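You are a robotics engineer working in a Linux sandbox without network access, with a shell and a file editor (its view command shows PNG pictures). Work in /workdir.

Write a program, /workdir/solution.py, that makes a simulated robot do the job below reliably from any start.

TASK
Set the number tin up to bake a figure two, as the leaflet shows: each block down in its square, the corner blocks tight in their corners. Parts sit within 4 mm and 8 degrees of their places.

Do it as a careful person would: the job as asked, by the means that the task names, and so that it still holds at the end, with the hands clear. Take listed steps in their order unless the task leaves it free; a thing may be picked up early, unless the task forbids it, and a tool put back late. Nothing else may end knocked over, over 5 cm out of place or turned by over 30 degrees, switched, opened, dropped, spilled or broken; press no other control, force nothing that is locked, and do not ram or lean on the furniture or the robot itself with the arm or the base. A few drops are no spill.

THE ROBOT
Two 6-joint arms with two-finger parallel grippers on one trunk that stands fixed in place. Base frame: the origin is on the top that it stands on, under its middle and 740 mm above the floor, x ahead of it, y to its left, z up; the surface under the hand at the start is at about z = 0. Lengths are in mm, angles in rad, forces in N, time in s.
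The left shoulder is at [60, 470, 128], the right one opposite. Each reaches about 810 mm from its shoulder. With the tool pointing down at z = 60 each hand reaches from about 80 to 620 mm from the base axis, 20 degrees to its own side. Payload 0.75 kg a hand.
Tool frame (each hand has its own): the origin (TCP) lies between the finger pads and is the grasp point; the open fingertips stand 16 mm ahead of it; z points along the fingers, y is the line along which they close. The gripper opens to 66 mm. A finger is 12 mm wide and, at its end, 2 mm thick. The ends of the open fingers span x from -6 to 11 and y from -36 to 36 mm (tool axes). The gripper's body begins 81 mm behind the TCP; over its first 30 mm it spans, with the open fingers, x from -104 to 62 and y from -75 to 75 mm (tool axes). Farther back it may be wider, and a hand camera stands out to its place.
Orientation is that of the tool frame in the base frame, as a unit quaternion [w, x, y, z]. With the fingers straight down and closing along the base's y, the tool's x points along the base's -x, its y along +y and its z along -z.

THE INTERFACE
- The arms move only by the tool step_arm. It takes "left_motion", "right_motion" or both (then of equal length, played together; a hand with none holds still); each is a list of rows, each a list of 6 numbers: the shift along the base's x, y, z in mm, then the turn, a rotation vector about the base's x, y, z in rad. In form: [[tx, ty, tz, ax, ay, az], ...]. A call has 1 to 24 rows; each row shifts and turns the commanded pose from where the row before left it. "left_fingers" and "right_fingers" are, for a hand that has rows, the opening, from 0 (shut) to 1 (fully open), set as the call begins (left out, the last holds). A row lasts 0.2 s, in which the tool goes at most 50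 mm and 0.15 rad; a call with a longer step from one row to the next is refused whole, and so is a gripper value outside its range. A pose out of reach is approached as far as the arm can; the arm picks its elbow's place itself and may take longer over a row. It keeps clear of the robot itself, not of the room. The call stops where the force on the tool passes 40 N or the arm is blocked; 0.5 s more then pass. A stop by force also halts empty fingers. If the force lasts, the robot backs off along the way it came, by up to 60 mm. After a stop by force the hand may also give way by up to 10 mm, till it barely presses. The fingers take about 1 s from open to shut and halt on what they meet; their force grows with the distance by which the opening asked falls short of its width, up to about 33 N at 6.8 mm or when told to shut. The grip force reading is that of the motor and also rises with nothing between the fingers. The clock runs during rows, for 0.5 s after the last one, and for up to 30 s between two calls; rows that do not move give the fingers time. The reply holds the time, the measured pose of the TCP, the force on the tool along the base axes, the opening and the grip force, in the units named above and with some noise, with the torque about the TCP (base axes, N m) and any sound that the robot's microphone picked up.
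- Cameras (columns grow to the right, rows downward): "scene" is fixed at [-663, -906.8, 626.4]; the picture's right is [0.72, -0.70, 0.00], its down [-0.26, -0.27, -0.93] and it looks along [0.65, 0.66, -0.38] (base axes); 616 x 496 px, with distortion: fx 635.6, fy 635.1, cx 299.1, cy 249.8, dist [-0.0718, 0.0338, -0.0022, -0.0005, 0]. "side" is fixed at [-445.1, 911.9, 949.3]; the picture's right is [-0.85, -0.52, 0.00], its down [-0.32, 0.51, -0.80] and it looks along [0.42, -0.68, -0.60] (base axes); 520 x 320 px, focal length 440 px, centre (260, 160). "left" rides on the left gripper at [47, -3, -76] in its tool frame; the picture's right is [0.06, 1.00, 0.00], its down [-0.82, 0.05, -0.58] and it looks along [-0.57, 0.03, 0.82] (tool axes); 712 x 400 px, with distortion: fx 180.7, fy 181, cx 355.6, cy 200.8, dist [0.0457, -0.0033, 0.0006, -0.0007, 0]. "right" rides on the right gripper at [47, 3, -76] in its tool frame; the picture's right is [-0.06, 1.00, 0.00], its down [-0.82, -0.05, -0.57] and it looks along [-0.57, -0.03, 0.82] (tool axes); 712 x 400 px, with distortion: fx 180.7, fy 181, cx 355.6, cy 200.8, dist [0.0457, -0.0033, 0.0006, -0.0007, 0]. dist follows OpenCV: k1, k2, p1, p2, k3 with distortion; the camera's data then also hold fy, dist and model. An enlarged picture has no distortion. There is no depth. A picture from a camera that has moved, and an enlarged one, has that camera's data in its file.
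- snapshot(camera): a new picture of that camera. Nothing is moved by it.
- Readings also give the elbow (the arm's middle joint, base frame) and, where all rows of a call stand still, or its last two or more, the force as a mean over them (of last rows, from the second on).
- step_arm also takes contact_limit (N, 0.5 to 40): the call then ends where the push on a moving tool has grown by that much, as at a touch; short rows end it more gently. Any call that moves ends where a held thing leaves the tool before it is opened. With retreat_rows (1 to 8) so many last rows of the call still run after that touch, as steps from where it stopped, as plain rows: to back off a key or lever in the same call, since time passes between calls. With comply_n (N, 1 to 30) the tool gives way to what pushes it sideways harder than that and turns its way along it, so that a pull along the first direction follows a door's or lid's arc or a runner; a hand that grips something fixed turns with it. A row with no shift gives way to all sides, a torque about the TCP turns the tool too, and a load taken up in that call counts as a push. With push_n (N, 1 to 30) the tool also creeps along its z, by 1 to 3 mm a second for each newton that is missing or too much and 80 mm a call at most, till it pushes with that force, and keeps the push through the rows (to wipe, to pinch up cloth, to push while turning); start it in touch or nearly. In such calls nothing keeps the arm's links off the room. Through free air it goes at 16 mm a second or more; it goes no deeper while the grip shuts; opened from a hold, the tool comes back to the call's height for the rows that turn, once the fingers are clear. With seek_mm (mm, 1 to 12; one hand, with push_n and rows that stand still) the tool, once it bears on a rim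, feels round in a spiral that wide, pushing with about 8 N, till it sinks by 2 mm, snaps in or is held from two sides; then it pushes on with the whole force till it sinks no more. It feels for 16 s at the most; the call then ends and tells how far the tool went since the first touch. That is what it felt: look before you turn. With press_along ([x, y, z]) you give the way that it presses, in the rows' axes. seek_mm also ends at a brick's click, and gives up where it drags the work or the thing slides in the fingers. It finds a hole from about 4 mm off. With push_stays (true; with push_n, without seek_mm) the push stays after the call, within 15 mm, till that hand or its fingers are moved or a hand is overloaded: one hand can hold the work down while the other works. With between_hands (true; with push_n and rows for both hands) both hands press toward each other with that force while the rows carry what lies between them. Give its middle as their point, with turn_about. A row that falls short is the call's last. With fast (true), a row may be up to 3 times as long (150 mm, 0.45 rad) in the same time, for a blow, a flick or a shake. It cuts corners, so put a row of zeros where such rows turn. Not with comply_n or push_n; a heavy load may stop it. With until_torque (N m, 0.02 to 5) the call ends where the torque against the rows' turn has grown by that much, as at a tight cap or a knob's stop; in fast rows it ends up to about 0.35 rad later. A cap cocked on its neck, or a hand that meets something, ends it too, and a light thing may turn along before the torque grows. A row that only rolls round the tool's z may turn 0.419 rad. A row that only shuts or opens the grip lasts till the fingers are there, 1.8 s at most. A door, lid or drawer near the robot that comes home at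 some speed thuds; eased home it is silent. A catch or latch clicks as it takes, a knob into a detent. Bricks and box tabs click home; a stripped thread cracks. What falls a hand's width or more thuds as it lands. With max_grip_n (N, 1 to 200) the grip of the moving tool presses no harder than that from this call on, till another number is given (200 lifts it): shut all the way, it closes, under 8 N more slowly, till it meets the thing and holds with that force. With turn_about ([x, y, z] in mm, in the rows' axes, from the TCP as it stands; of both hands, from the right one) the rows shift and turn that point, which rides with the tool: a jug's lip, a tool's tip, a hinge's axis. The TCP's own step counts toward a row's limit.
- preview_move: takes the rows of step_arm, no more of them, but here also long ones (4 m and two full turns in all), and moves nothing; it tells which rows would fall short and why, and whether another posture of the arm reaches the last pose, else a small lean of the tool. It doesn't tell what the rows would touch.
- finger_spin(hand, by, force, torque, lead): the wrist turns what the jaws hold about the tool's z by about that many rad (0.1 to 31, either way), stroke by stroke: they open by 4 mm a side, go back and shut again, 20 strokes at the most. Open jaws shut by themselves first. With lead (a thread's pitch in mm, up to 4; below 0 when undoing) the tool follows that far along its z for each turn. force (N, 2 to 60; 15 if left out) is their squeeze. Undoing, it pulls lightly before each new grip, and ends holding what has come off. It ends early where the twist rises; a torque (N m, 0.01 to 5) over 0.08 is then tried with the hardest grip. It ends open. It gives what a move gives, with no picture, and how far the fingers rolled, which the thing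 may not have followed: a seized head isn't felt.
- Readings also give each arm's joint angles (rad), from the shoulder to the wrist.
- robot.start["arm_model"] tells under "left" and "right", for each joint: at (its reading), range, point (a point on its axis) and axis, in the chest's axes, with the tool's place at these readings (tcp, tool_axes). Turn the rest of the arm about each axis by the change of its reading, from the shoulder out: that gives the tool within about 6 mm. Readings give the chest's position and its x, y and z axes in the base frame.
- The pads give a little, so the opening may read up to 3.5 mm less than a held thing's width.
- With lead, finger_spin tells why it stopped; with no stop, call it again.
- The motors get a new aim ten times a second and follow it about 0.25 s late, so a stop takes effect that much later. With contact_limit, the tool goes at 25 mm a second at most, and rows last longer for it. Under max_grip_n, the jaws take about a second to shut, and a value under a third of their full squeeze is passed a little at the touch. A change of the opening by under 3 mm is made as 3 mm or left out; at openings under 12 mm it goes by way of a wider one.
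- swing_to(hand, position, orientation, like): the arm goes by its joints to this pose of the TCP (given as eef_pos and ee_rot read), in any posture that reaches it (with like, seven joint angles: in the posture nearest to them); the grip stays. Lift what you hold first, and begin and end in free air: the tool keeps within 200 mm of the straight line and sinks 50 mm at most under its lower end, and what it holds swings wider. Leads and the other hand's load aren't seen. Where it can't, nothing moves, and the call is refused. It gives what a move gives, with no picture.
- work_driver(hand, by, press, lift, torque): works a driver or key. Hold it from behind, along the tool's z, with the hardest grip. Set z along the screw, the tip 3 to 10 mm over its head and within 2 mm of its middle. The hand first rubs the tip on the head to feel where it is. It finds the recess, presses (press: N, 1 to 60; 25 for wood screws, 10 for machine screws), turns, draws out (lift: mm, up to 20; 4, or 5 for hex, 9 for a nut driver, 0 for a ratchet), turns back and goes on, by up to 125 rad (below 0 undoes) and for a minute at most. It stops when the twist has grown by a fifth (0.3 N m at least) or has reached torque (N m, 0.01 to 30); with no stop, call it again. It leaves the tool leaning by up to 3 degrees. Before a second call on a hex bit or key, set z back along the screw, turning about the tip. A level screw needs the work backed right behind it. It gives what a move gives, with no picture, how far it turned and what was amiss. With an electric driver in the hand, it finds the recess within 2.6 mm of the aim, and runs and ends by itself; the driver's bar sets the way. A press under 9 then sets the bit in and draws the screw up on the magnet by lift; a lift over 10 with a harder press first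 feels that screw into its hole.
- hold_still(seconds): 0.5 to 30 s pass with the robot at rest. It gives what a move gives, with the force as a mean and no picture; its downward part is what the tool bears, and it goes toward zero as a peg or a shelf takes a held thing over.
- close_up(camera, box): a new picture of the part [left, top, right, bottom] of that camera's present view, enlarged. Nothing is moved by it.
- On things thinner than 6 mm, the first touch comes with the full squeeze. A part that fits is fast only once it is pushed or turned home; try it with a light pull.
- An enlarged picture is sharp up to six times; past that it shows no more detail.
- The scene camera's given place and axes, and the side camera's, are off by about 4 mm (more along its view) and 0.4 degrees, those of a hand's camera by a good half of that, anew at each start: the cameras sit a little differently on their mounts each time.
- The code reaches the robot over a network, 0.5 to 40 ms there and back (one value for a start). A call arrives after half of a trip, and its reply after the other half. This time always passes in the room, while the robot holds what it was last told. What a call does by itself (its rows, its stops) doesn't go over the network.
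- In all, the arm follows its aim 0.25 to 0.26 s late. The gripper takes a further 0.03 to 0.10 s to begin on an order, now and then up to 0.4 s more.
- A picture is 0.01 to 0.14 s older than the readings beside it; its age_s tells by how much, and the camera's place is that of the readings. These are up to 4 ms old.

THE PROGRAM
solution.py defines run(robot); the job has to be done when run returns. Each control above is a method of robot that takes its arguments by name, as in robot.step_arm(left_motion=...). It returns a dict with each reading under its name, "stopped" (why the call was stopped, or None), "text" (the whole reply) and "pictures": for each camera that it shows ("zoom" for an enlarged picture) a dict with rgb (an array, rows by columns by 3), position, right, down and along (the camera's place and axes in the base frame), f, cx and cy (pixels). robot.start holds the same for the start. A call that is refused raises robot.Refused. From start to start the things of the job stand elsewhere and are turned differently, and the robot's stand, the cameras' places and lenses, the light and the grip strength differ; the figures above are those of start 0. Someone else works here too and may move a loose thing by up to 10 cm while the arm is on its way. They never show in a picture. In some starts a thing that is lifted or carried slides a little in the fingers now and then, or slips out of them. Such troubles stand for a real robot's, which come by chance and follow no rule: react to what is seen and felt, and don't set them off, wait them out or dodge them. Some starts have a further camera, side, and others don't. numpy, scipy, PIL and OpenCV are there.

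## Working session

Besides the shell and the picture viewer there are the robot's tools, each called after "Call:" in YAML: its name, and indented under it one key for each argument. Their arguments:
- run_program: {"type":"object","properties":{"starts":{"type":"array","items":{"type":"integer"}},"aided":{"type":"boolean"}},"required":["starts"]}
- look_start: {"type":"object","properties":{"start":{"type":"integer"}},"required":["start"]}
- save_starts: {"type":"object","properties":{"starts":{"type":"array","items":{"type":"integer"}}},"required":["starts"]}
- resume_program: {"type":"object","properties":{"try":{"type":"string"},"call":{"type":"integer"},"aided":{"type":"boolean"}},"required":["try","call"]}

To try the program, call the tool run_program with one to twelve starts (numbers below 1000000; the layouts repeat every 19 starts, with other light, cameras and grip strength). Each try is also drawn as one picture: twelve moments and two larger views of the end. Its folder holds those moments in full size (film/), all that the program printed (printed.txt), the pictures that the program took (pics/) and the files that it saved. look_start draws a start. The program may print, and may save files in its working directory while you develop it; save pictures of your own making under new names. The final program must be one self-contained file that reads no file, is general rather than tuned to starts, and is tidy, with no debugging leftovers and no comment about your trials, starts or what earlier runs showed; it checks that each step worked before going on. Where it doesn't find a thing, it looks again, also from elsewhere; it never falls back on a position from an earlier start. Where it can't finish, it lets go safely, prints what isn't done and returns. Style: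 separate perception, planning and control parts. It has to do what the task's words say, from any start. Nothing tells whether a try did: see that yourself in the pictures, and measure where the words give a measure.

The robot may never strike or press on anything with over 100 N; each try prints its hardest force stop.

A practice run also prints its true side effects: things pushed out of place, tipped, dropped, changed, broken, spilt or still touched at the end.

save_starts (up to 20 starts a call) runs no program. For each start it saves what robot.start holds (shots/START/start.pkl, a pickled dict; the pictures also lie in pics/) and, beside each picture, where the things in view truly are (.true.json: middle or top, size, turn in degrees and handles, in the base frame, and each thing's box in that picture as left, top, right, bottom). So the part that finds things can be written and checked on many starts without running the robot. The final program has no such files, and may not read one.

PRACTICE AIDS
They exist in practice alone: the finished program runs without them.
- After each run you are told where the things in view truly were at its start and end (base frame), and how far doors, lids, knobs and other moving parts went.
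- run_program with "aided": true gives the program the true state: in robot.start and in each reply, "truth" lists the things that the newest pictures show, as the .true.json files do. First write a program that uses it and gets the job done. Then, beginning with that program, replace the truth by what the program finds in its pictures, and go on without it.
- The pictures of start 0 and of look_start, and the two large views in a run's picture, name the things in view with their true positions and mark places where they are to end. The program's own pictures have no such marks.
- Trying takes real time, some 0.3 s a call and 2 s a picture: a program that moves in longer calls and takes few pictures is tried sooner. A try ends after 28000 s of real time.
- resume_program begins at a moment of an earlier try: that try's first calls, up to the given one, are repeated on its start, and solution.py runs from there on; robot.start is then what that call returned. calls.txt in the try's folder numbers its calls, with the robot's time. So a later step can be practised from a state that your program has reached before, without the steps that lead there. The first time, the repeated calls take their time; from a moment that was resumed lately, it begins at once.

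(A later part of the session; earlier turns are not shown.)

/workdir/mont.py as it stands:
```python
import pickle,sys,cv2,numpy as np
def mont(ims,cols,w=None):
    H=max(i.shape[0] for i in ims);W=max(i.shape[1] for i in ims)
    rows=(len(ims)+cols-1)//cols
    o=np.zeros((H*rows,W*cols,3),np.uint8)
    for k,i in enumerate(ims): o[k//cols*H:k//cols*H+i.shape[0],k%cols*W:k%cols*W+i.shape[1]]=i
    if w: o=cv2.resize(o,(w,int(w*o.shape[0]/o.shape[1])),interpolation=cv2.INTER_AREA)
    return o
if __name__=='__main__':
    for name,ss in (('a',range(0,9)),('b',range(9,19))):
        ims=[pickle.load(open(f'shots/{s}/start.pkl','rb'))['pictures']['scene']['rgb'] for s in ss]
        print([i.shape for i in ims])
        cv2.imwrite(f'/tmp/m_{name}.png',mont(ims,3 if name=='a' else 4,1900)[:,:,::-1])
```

View /tmp/z.png

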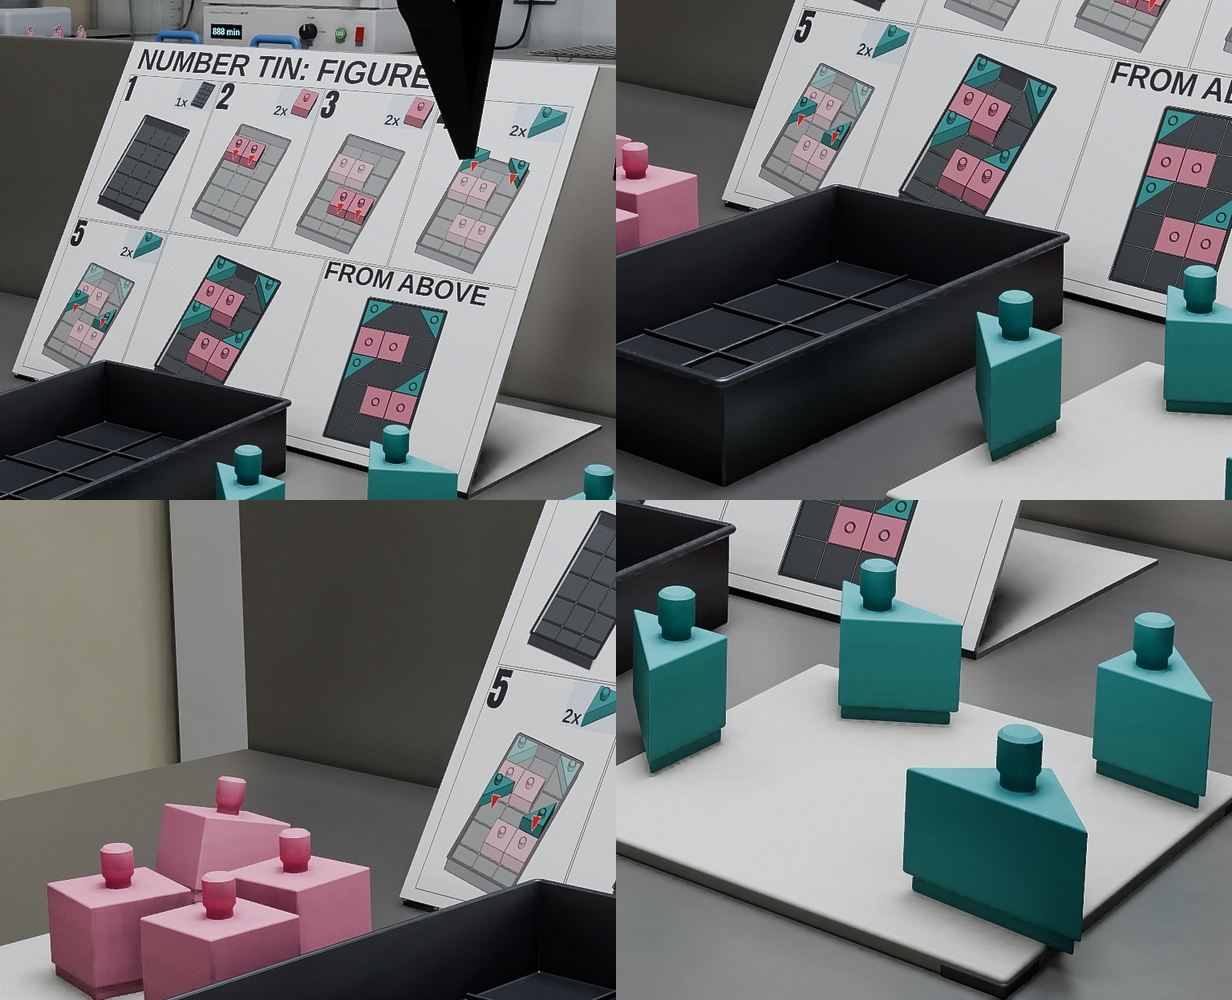

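View /workdir/runs/002_start4/film.png

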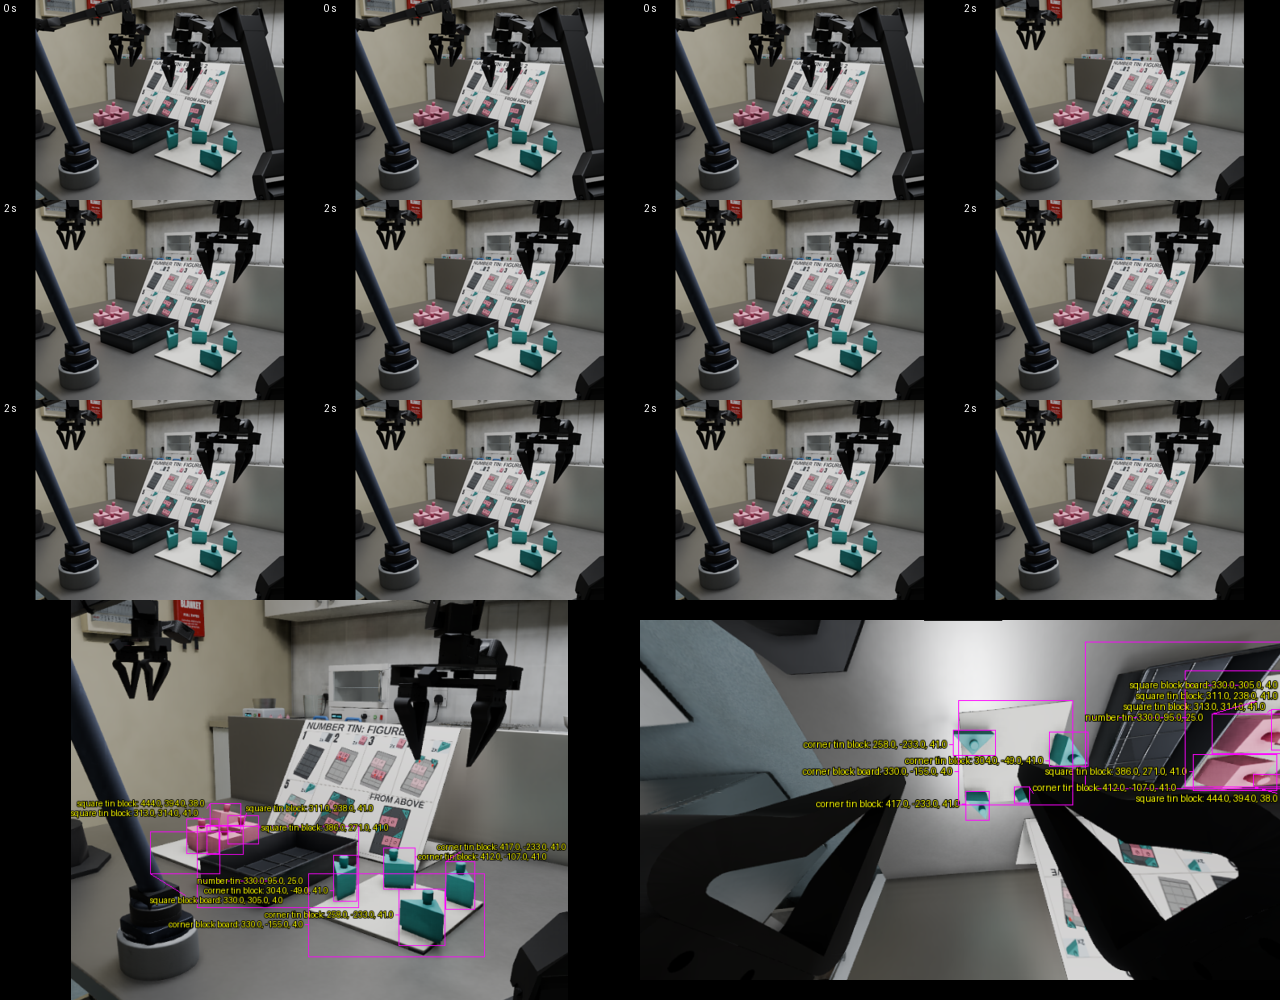

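```bash
cd /workdir; cat > solution.py <<'E'
import numpy as np, pickle
from scipy.spatial.transform import Rotation as Rot
def run(robot):
    s=robot.start
    r=robot.step_arm(left_motion=[[-20,40,10,0,0,0]]*5,right_motion=[[-20,-40,30,0,0,0]]*5)
    r=robot.snapshot(camera='scene')
    for box in ([355,250,455,330],[290,235,390,318],[235,225,335,305],[265,165,365,245],[335,175,435,255],[390,175,490,255],[405,345,505,428],[330,310,430,393],[155,245,255,328],[200,255,300,338],[280,270,380,353],[160,285,260,368],[200,300,300,383]):
        r=robot.close_up(camera='scene',box=box)
E
```

```text
(no output)
```

Call:
run_program:
  starts: [4]
  aided: true

```text
start 4: the program crashed; ended at 0 s after 1 calls; force stops 0; side effects: none; picture: runs/003_start4/film.png
truly, at the start (base frame, mm): number tin middle [330.0, 95.0, 25.0], turned -88.0 degrees; square tin block middle [313.0, 314.0, 41.0], turned 166.0 degrees; square tin block middle [311.0, 238.0, 41.0], turned 88.0 degrees; square tin block middle [444.0, 394.0, 38.0], turned -103.0 degrees; square tin block middle [386.0, 271.0, 41.0], turned -176.0 degrees; corner tin block middle [304.0, -49.0, 41.0], turned 88.0 degrees; corner tin block middle [258.0, -233.0, 41.0], turned 130.0 degrees; corner tin block middle [412.0, -107.0, 41.0], turned -59.0 degrees; corner tin block middle [417.0, -233.0, 41.0], turned -98.0 degrees; corner block board middle [330.0, -155.0, 4.0], turned -90.0 degrees; square block board middle [330.0, 305.0, 4.0], turned -90.0 degrees; number tin leaflet middle [595.0, 109.0, 133.0], turned -91.0 degrees
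truly, at the end (base frame, mm): number tin middle [330.0, 95.0, 25.0], turned -88.0 degrees; square tin block middle [313.0, 314.0, 41.0], turned 166.0 degrees; square tin block middle [311.0, 238.0, 41.0], turned 88.0 degrees; square tin block middle [444.0, 394.0, 38.0], turned -103.0 degrees; square tin block middle [386.0, 271.0, 41.0], turned -176.0 degrees; corner tin block middle [304.0, -49.0, 41.0], turned 88.0 degrees; corner tin block middle [258.0, -233.0, 41.0], turned 130.0 degrees; corner tin block middle [412.0, -107.0, 41.0], turned -59.0 degrees; corner tin block middle [417.0, -233.0, 41.0], turned -98.0 degrees; corner block board middle [330.0, -155.0, 4.0], turned -90.0 degrees; square block board middle [330.0, 305.0, 4.0], turned -90.0 degrees; number tin leaflet middle [595.0, 109.0, 133.0], turned -91.0 degrees
Traceback (most recent call last):
  File "solution.py", line 5, in run
    r=robot.step_arm(left_motion=[[-20,40,10,0,0,0]]*5,right_motion=[[-20,-40,30,0,0,0]]*5)
Refused: row 1 steps farther than a row can; nothing moved
```

Call:
look_start:
  start: 1

```text
time_s: 0.0
left_eef_pos: [374.0, 184.9, 217.5]
left_ee_rot: [-0.005, 0.003, 1.0, 0.006]
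left_contact_force: [-0.7, -1.0, 0.0]
left_torque: [0.01, 0.01, 0.01]
left_gripper_width: 65.9
left_gripper_force: 0.1
left_joint angles: [0.738, 0.234, 0.0, 1.299, -0.002, 1.627, 0.733]
left_elbow: [154.9, 384.0, 405.9]
right_eef_pos: [280.0, -69.8, 268.3]
right_ee_rot: [-0.004, -0.003, 1.0, -0.007]
right_contact_force: [0.2, -0.3, -0.3]
right_torque: [0.0, -0.02, 0.03]
right_gripper_width: 65.9
right_gripper_force: 0.0
right_joint angles: [1.068, 0.407, 0.0, 0.866, 0.0, 1.885, 1.063]
right_elbow: [142.9, -318.1, 380.0]
chest position: [-0.1, 0.0, 128.0]
chest axes: [[1.0, -0.0002, 0.0], [0.0002, 1.0, 0.0], [0.0, 0.0, 1.0]]
pictures: runs/004_start1/pics/000_scene.png, runs/004_start1/pics/000_right.png, runs/004_start1/pics/000_left.png, runs/004_start1/pics/000_side.png
```

```bash
cd /workdir; sed -i 's/\[-20,-40,30,0,0,0\]/[-20,-30,30,0,0,0]/' solution.py
```

```text
(no output)
```

Call:
run_program:
  starts: [4]
  aided: true

```text
start 4: the program ran to its end; ended at 2 s after 15 calls; force stops 0; side effects: none; picture: runs/005_start4/film.png
truly, at the start (base frame, mm): number tin middle [330.0, 95.0, 25.0], turned -88.0 degrees; square tin block middle [313.0, 314.0, 41.0], turned 166.0 degrees; square tin block middle [311.0, 238.0, 41.0], turned 88.0 degrees; square tin block middle [444.0, 394.0, 38.0], turned -103.0 degrees; square tin block middle [386.0, 271.0, 41.0], turned -176.0 degrees; corner tin block middle [304.0, -49.0, 41.0], turned 88.0 degrees; corner tin block middle [258.0, -233.0, 41.0], turned 130.0 degrees; corner tin block middle [412.0, -107.0, 41.0], turned -59.0 degrees; corner tin block middle [417.0, -233.0, 41.0], turned -98.0 degrees; corner block board middle [330.0, -155.0, 4.0], turned -90.0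 degrees; square block board middle [330.0, 305.0, 4.0], turned -90.0 degrees; number tin leaflet middle [595.0, 109.0, 133.0], turned -91.0 degrees
truly, at the end (base frame, mm): number tin middle [330.0, 95.0, 25.0], turned -88.0 degrees; square tin block middle [313.0, 314.0, 41.0], turned 166.0 degrees; square tin block middle [311.0, 238.0, 41.0], turned 88.0 degrees; square tin block middle [444.0, 394.0, 38.0], turned -103.0 degrees; square tin block middle [386.0, 271.0, 41.0], turned -176.0 degrees; corner tin block middle [304.0, -49.0, 41.0], turned 88.0 degrees; corner tin block middle [258.0, -233.0, 41.0], turned 130.0 degrees; corner tin block middle [412.0, -107.0, 41.0], turned -59.0 degrees; corner tin block middle [417.0, -233.0, 41.0], turned -98.0 degrees; square block board middle [330.0, 305.0, 4.0], turned -90.0 degrees; corner block board middle [330.0, -155.0, 4.0], turned -90.0 degrees
```

View /workdir/runs/004_start1/pics/000_left.png

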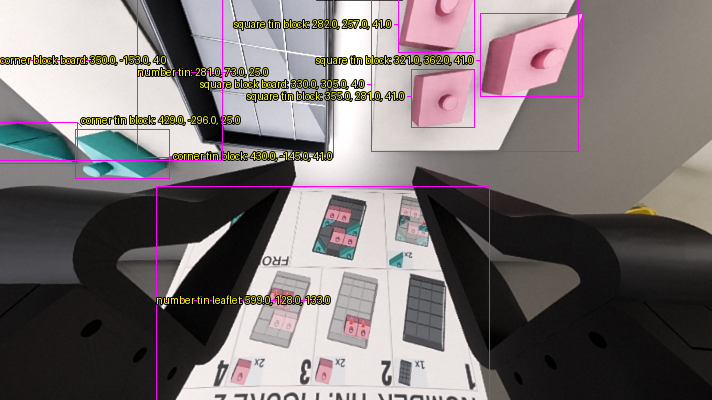

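```bash
cd /workdir; python3 -c "
import cv2,glob
from mont import mont
ims=[cv2.imread(f) for f in sorted(glob.glob('runs/005_start4/pics/*zoom*.png'))]
cv2.imwrite('/tmp/z.png',mont(ims[:6],3))
cv2.imwrite('/tmp/z2.png',mont(ims[6:12],3))"
```

```text
(no output)
```

View /tmp/z.png

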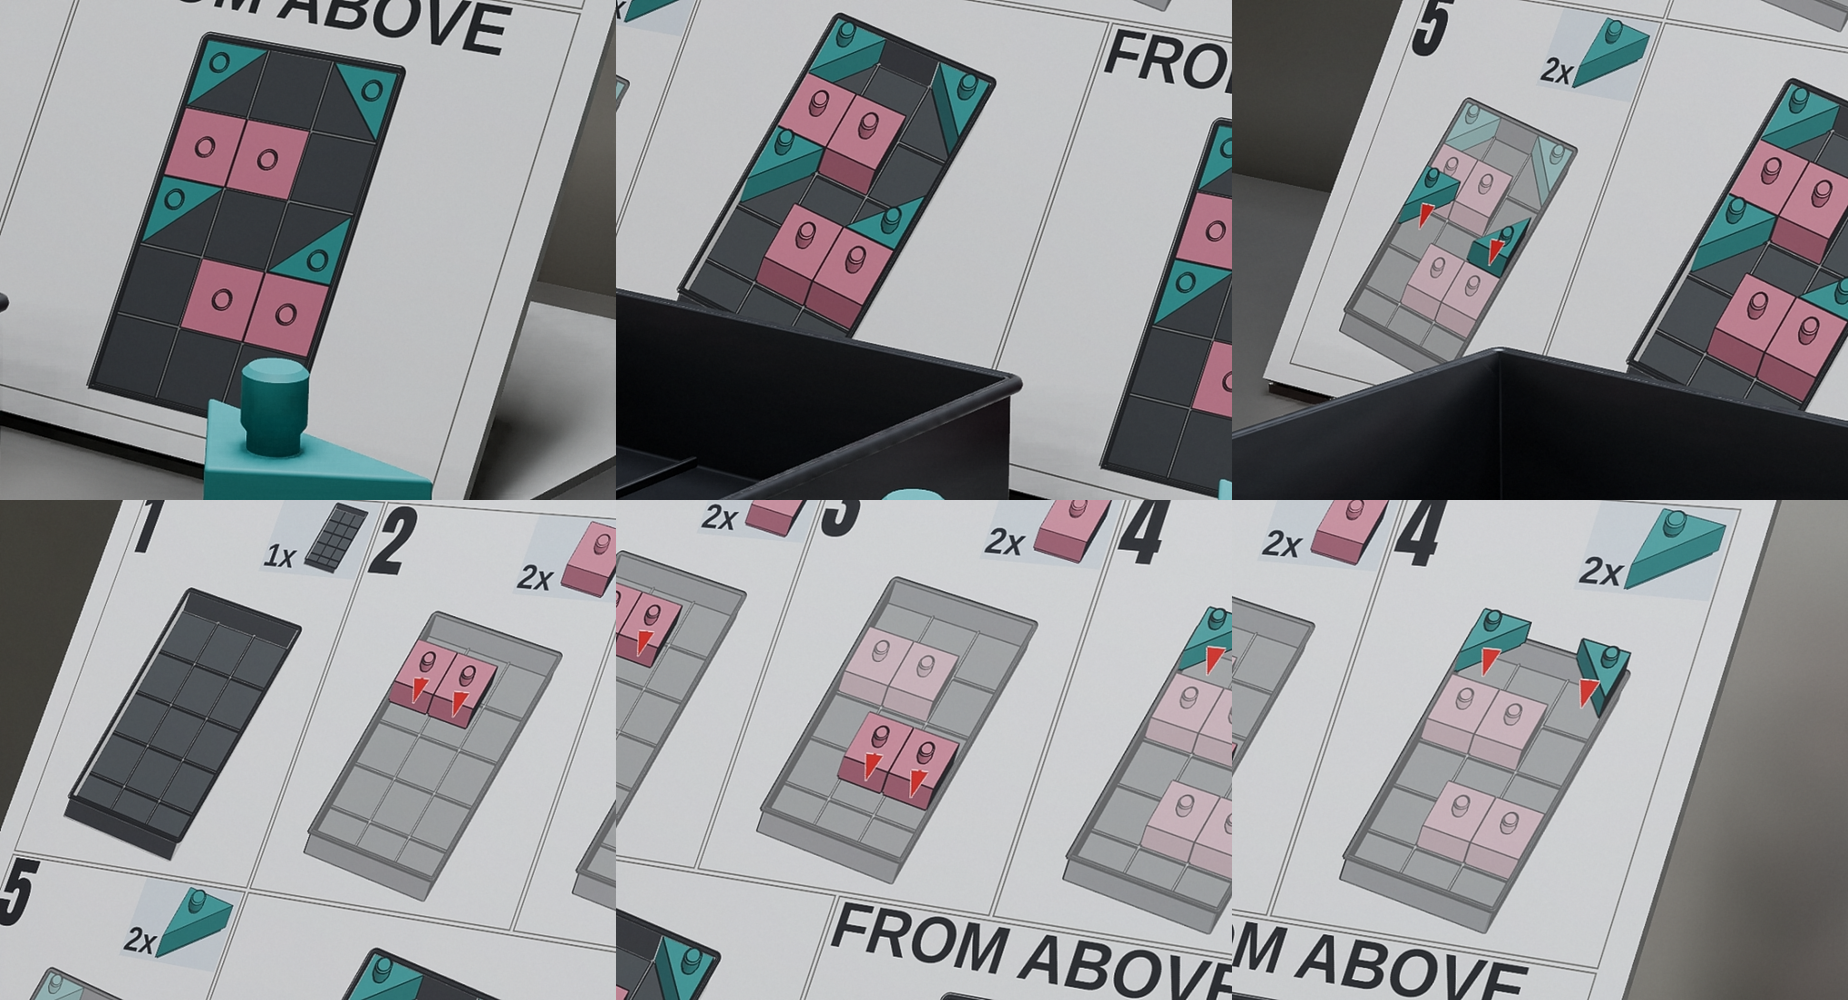

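View /tmp/z2.png

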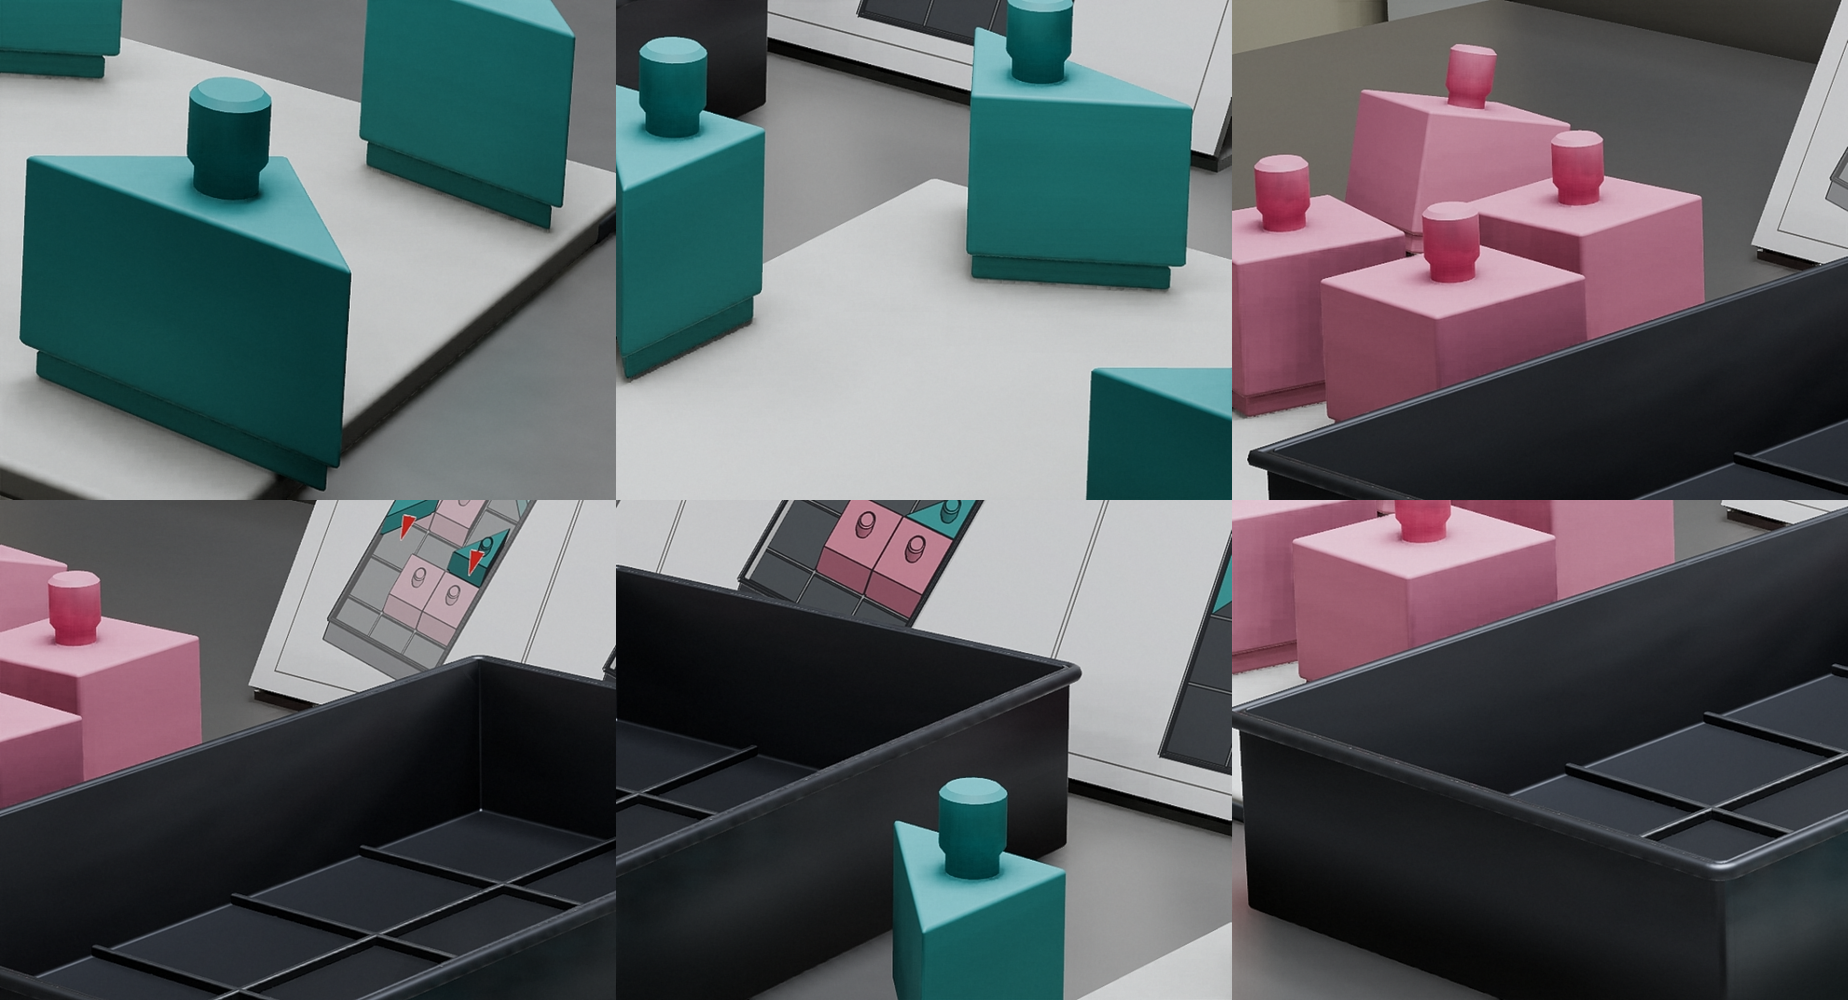

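```bash
cd /workdir; cat > solution.py <<'E'
import numpy as np, pickle, time
from scipy.spatial.transform import Rotation as Rot
np.set_printoptions(precision=2,suppress=True,linewidth=200)
DOWN=np.diag([-1.,1,-1])
def rot(q): return Rot.from_quat([q[1],q[2],q[3],q[0]]).as_matrix()
def run(robot):
    st={'r':robot.start}; log=[]
    def pose(h): return np.array(st['r'][h+'_eef_pos']),rot(st['r'][h+'_ee_rot'])
    def rel(h,d,w=(0,0,0),extra=0,**kw):
        d=np.array(d,float);w=np.array(w,float)
        n=int(max(1,np.ceil(np.linalg.norm(d)/30),np.ceil(np.linalg.norm(w)/.12)))
        p0,R0=pose(h)
        st['r']=robot.step_arm(**{h+'_motion':[list(d/n)+list(w/n)]*n+[[0]*6]*extra},**kw)
        p,R=pose(h)
        print(h,'cmd',d,np.degrees(w),'got',p-p0,np.degrees(Rot.from_matrix(R@R0.T).as_rotvec()),'at',p,'F',st['r'][h+'_contact_force'],st['r']['stopped'],st['r']['time_s'])
    def go(h,p,R):
        p0,R0=pose(h); rel(h,np.array(p)-p0,Rot.from_matrix(R@R0.T).as_rotvec())
    def shot(h,zoom=False):
        t=time.time()
        r=robot.snapshot(camera=h); log.append((h,{k:v for k,v in st['r'].items() if k!='pictures'},r['pictures'][h]))
        if zoom:
            r=robot.close_up(camera=h,box=[178,0,534,200]); log.append((h,{k:v for k,v in st['r'].items() if k!='pictures'},r['pictures']['zoom']))
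        print('pic',time.time()-t)
    go('right',[250,-250,280],DOWN)
    go('left',[330,95,220],DOWN)
    for i in range(3): rel('left',[0,0,0])
    for ax in range(3):
        for s in (1,1,1,1,1,-1,-1,-1,-1,-1,-1,-1,3,3,-3):
            d=np.zeros(3);d[ax]=s; rel('left',d)
    for ax in range(3):
        for s in (1,1,1,-1,-1,-1):
            d=np.zeros(3);d[ax]=np.radians(s); rel('left',[0,0,0],d)
    Z=lambda a:Rot.from_euler('z',a,degrees=True).as_matrix()
    Y=lambda a:Rot.from_euler('y',a,degrees=True).as_matrix()
    for p,R in (([330,95,220],DOWN),([380,95,220],Y(20)@DOWN),([380,140,130],DOWN),([380,95,130],DOWN),([280,95,130],DOWN),([280,45,130],DOWN),([280,45,100],DOWN),([330,95,130],Z(45)@DOWN),([330,95,130],Z(-45)@DOWN),([330,95,130],Z(-90)@DOWN),([330,95,130],Z(-135)@DOWN),([330,95,130],Z(-45)@DOWN),([330,95,130],Z(90)@DOWN),([330,250,200],DOWN),([313,314,130],DOWN)):
        go('left',p,R); shot('left',True)
    go('left',[250,350,280],DOWN)
    for p,R in (([330,95,220],DOWN),([380,95,220],Y(20)@DOWN),([380,140,130],DOWN),([380,95,130],DOWN),([280,95,130],DOWN),([280,45,130],DOWN),([330,95,130],Z(45)@DOWN),([330,95,130],Z(-45)@DOWN),([330,95,130],Z(90)@DOWN),([330,-100,200],DOWN),([304,-49,130],DOWN),([258,-233,130],DOWN)):
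        go('right',p,R); shot('right',True)
    pickle.dump((robot.start,log),open('log.pkl','wb'))
E
```

```text
(no output)
```

Call:
run_program:
  starts: [4]
  aided: true

```text
start 4: the program ran to its end; ended at 98 s after 150 calls; force stops 0; side effects: none; picture: runs/006_start4/film.png
truly, at the start (base frame, mm): number tin middle [330.0, 95.0, 25.0], turned -88.0 degrees; square tin block middle [313.0, 314.0, 41.0], turned 166.0 degrees; square tin block middle [311.0, 238.0, 41.0], turned 88.0 degrees; square tin block middle [444.0, 394.0, 38.0], turned -103.0 degrees; square tin block middle [386.0, 271.0, 41.0], turned -176.0 degrees; corner tin block middle [304.0, -49.0, 41.0], turned 88.0 degrees; corner tin block middle [258.0, -233.0, 41.0], turned 130.0 degrees; corner tin block middle [412.0, -107.0, 41.0], turned -59.0 degrees; corner tin block middle [417.0, -233.0, 41.0], turned -98.0 degrees; corner block board middle [330.0, -155.0, 4.0], turned -90.0 degrees; square block board middle [330.0, 305.0, 4.0], turned -90.0 degrees; number tin leaflet middle [595.0, 109.0, 133.0], turned -91.0 degrees
truly, at the end (base frame, mm): number tin middle [330.0, 95.0, 25.0], turned -88.0 degrees; square tin block middle [313.0, 314.0, 41.0], turned 166.0 degrees; square tin block middle [311.0, 238.0, 41.0], turned 88.0 degrees; square tin block middle [444.0, 394.0, 38.0], turned -103.0 degrees; square tin block middle [386.0, 271.0, 41.0], turned -176.0 degrees; corner tin block middle [304.0, -49.0, 41.0], turned 88.0 degrees; corner tin block middle [258.0, -233.0, 41.0], turned 130.0 degrees; corner tin block middle [412.0, -107.0, 41.0], turned -59.0 degrees; corner tin block middle [417.0, -233.0, 41.0],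 turned -98.0 degrees; corner block board middle [330.0, -155.0, 4.0], turned -90.0 degrees; square block board middle [330.0, 305.0, 4.0], turned -90.0 degrees
[  2.9 158.   64.9] [ -1.78   1.14 -89.67] got [  7.2 154.6  60. ] [ -2.77   2.48 -88.72] at [334.3 246.6 195.1] F [4.5, -3.7, 0.6] None 79.9
pic 3.747345447540283
left cmd [-21.3  67.4 -65.1] [-0.23 -1.49 -0.92] got [-25.8  68.9 -62. ] [-0.69 -1.15 -1.14] at [308.5 315.5 133.1] F [3.4, -3.0, 0.4] None 81.2
pic 2.556118965148926
left cmd [-58.5  34.5 146.9] [ 0.46 -0.34  0.23] got [-53.8  34.5 144.2] [ 0.34 -0.   -0.  ] at [254.7 350.  277.3] F [0.4, 0.5, -3.7] None 83.0
right cmd [ 78.9 344.3 -65.2] [-0.34  0.    0.34] got [ 54.1 239.7 -48.1] [-0.11 -0.12  0.69] at [305.2  -9.6 237.1] F [-1.5, -3.1, -0.6] None 85.4
pic 3.0384674072265625
right cmd [ 74.8 104.6 -17.1] [-0.29 20.11 -0.3 ] got [ 0.1  0.1 -0.5] [-0.11 -0.   -0.  ] at [305.3  -9.5 236.6] F [-1.3, -3.3, -0.1] None 86.2
pic 2.385085105895996
right cmd [  74.7  149.5 -106.6] [-0.11  0.11 -0.34] got [-0.1  0.2 -1.6] [-0.11  0.11  0.  ] at [305.2  -9.3 235. ] F [-1.4, -2.4, 0.2] None 87.0
pic 2.4558072090148926
right cmd [  74.8  104.3 -105. ] [ 0.    0.   -0.34] got [ 1.3  1.9 -3.1] [ 0.11 -0.11 -0.  ] at [306.5  -7.4 231.9] F [-0.6, -1.1, 0.6] None 87.7
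pic 2.383467197418213
right cmd [ -26.5  102.4 -101.9] [-0.11  0.11 -0.34] got [-1.5  6.4 -8.1] [0. 0. 0.] at [305.   -1.  223.8] F [-1.1, -2.9, -0.3] None 88.5
pic 2.499660015106201
right cmd [-25.   46.  -93.8] [-0.11  0.11 -0.34] got [-26.1  42.9 -90.7] [ 0.23 -0.11 -0.46] at [278.9  41.9 133.1] F [0.0, 0.4, 1.7] None 89.9
pic 2.650099992752075
right cmd [51.1 53.1 -3.1] [-0.42  0.08 45.11] got [10.3 11.7 -3.8] [-0.25  0.2  10.21] at [289.2  53.6 129.3] F [-1.4, -3.2, 0.0] None 90.9
pic 3.3942079544067383
right cmd [40.8 41.4  0.7] [ -0.11   0.05 -55.1 ] got [ 0.5 -0.4 -2.2] [-0.25  0.21 -1.15] at [289.7  53.2 127.1] F [-1.0, -3.6, -0.7] None 91.7
pic 2.7770578861236572
right cmd [40.3 41.8  2.9] [ 0.26 -0.09 81.05] got [ 0.8  0.5 -0.1] [ 0.13 -0.1   3.11] at [290.5  53.7 127. ] F [-0.3, -1.8, 1.0] None 92.5
pic 2.6393353939056396
right cmd [  39.5 -153.7   73. ] [  0.    -0.11 -12.06] got [  44.  -151.3   68.2] [ -0.39   0.31 -12.29] at [334.5 -97.6 195.2] F [4.9, 6.5, 1.6] None 94.5
pic 2.499328851699829
right cmd [-30.5  48.6 -65.2] [ 0.34 -0.46  0.23] got [-30.6  47.1 -55.3] [ 1.03 -1.03  0.57] at [303.9 -50.5 139.9] F [1.1, 0.5, 1.9] None 95.8
pic 2.7486836910247803
right cmd [ -45.9 -182.5   -9.9] [-0.69  0.57 -0.34] got [ -48.1 -183.4  -11.8] [-1.03  0.91 -0.23] at [ 255.8 -233.9  128.1] F [2.0, 4.1, 0.2] None 97.8
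pic 3.127112865447998
```

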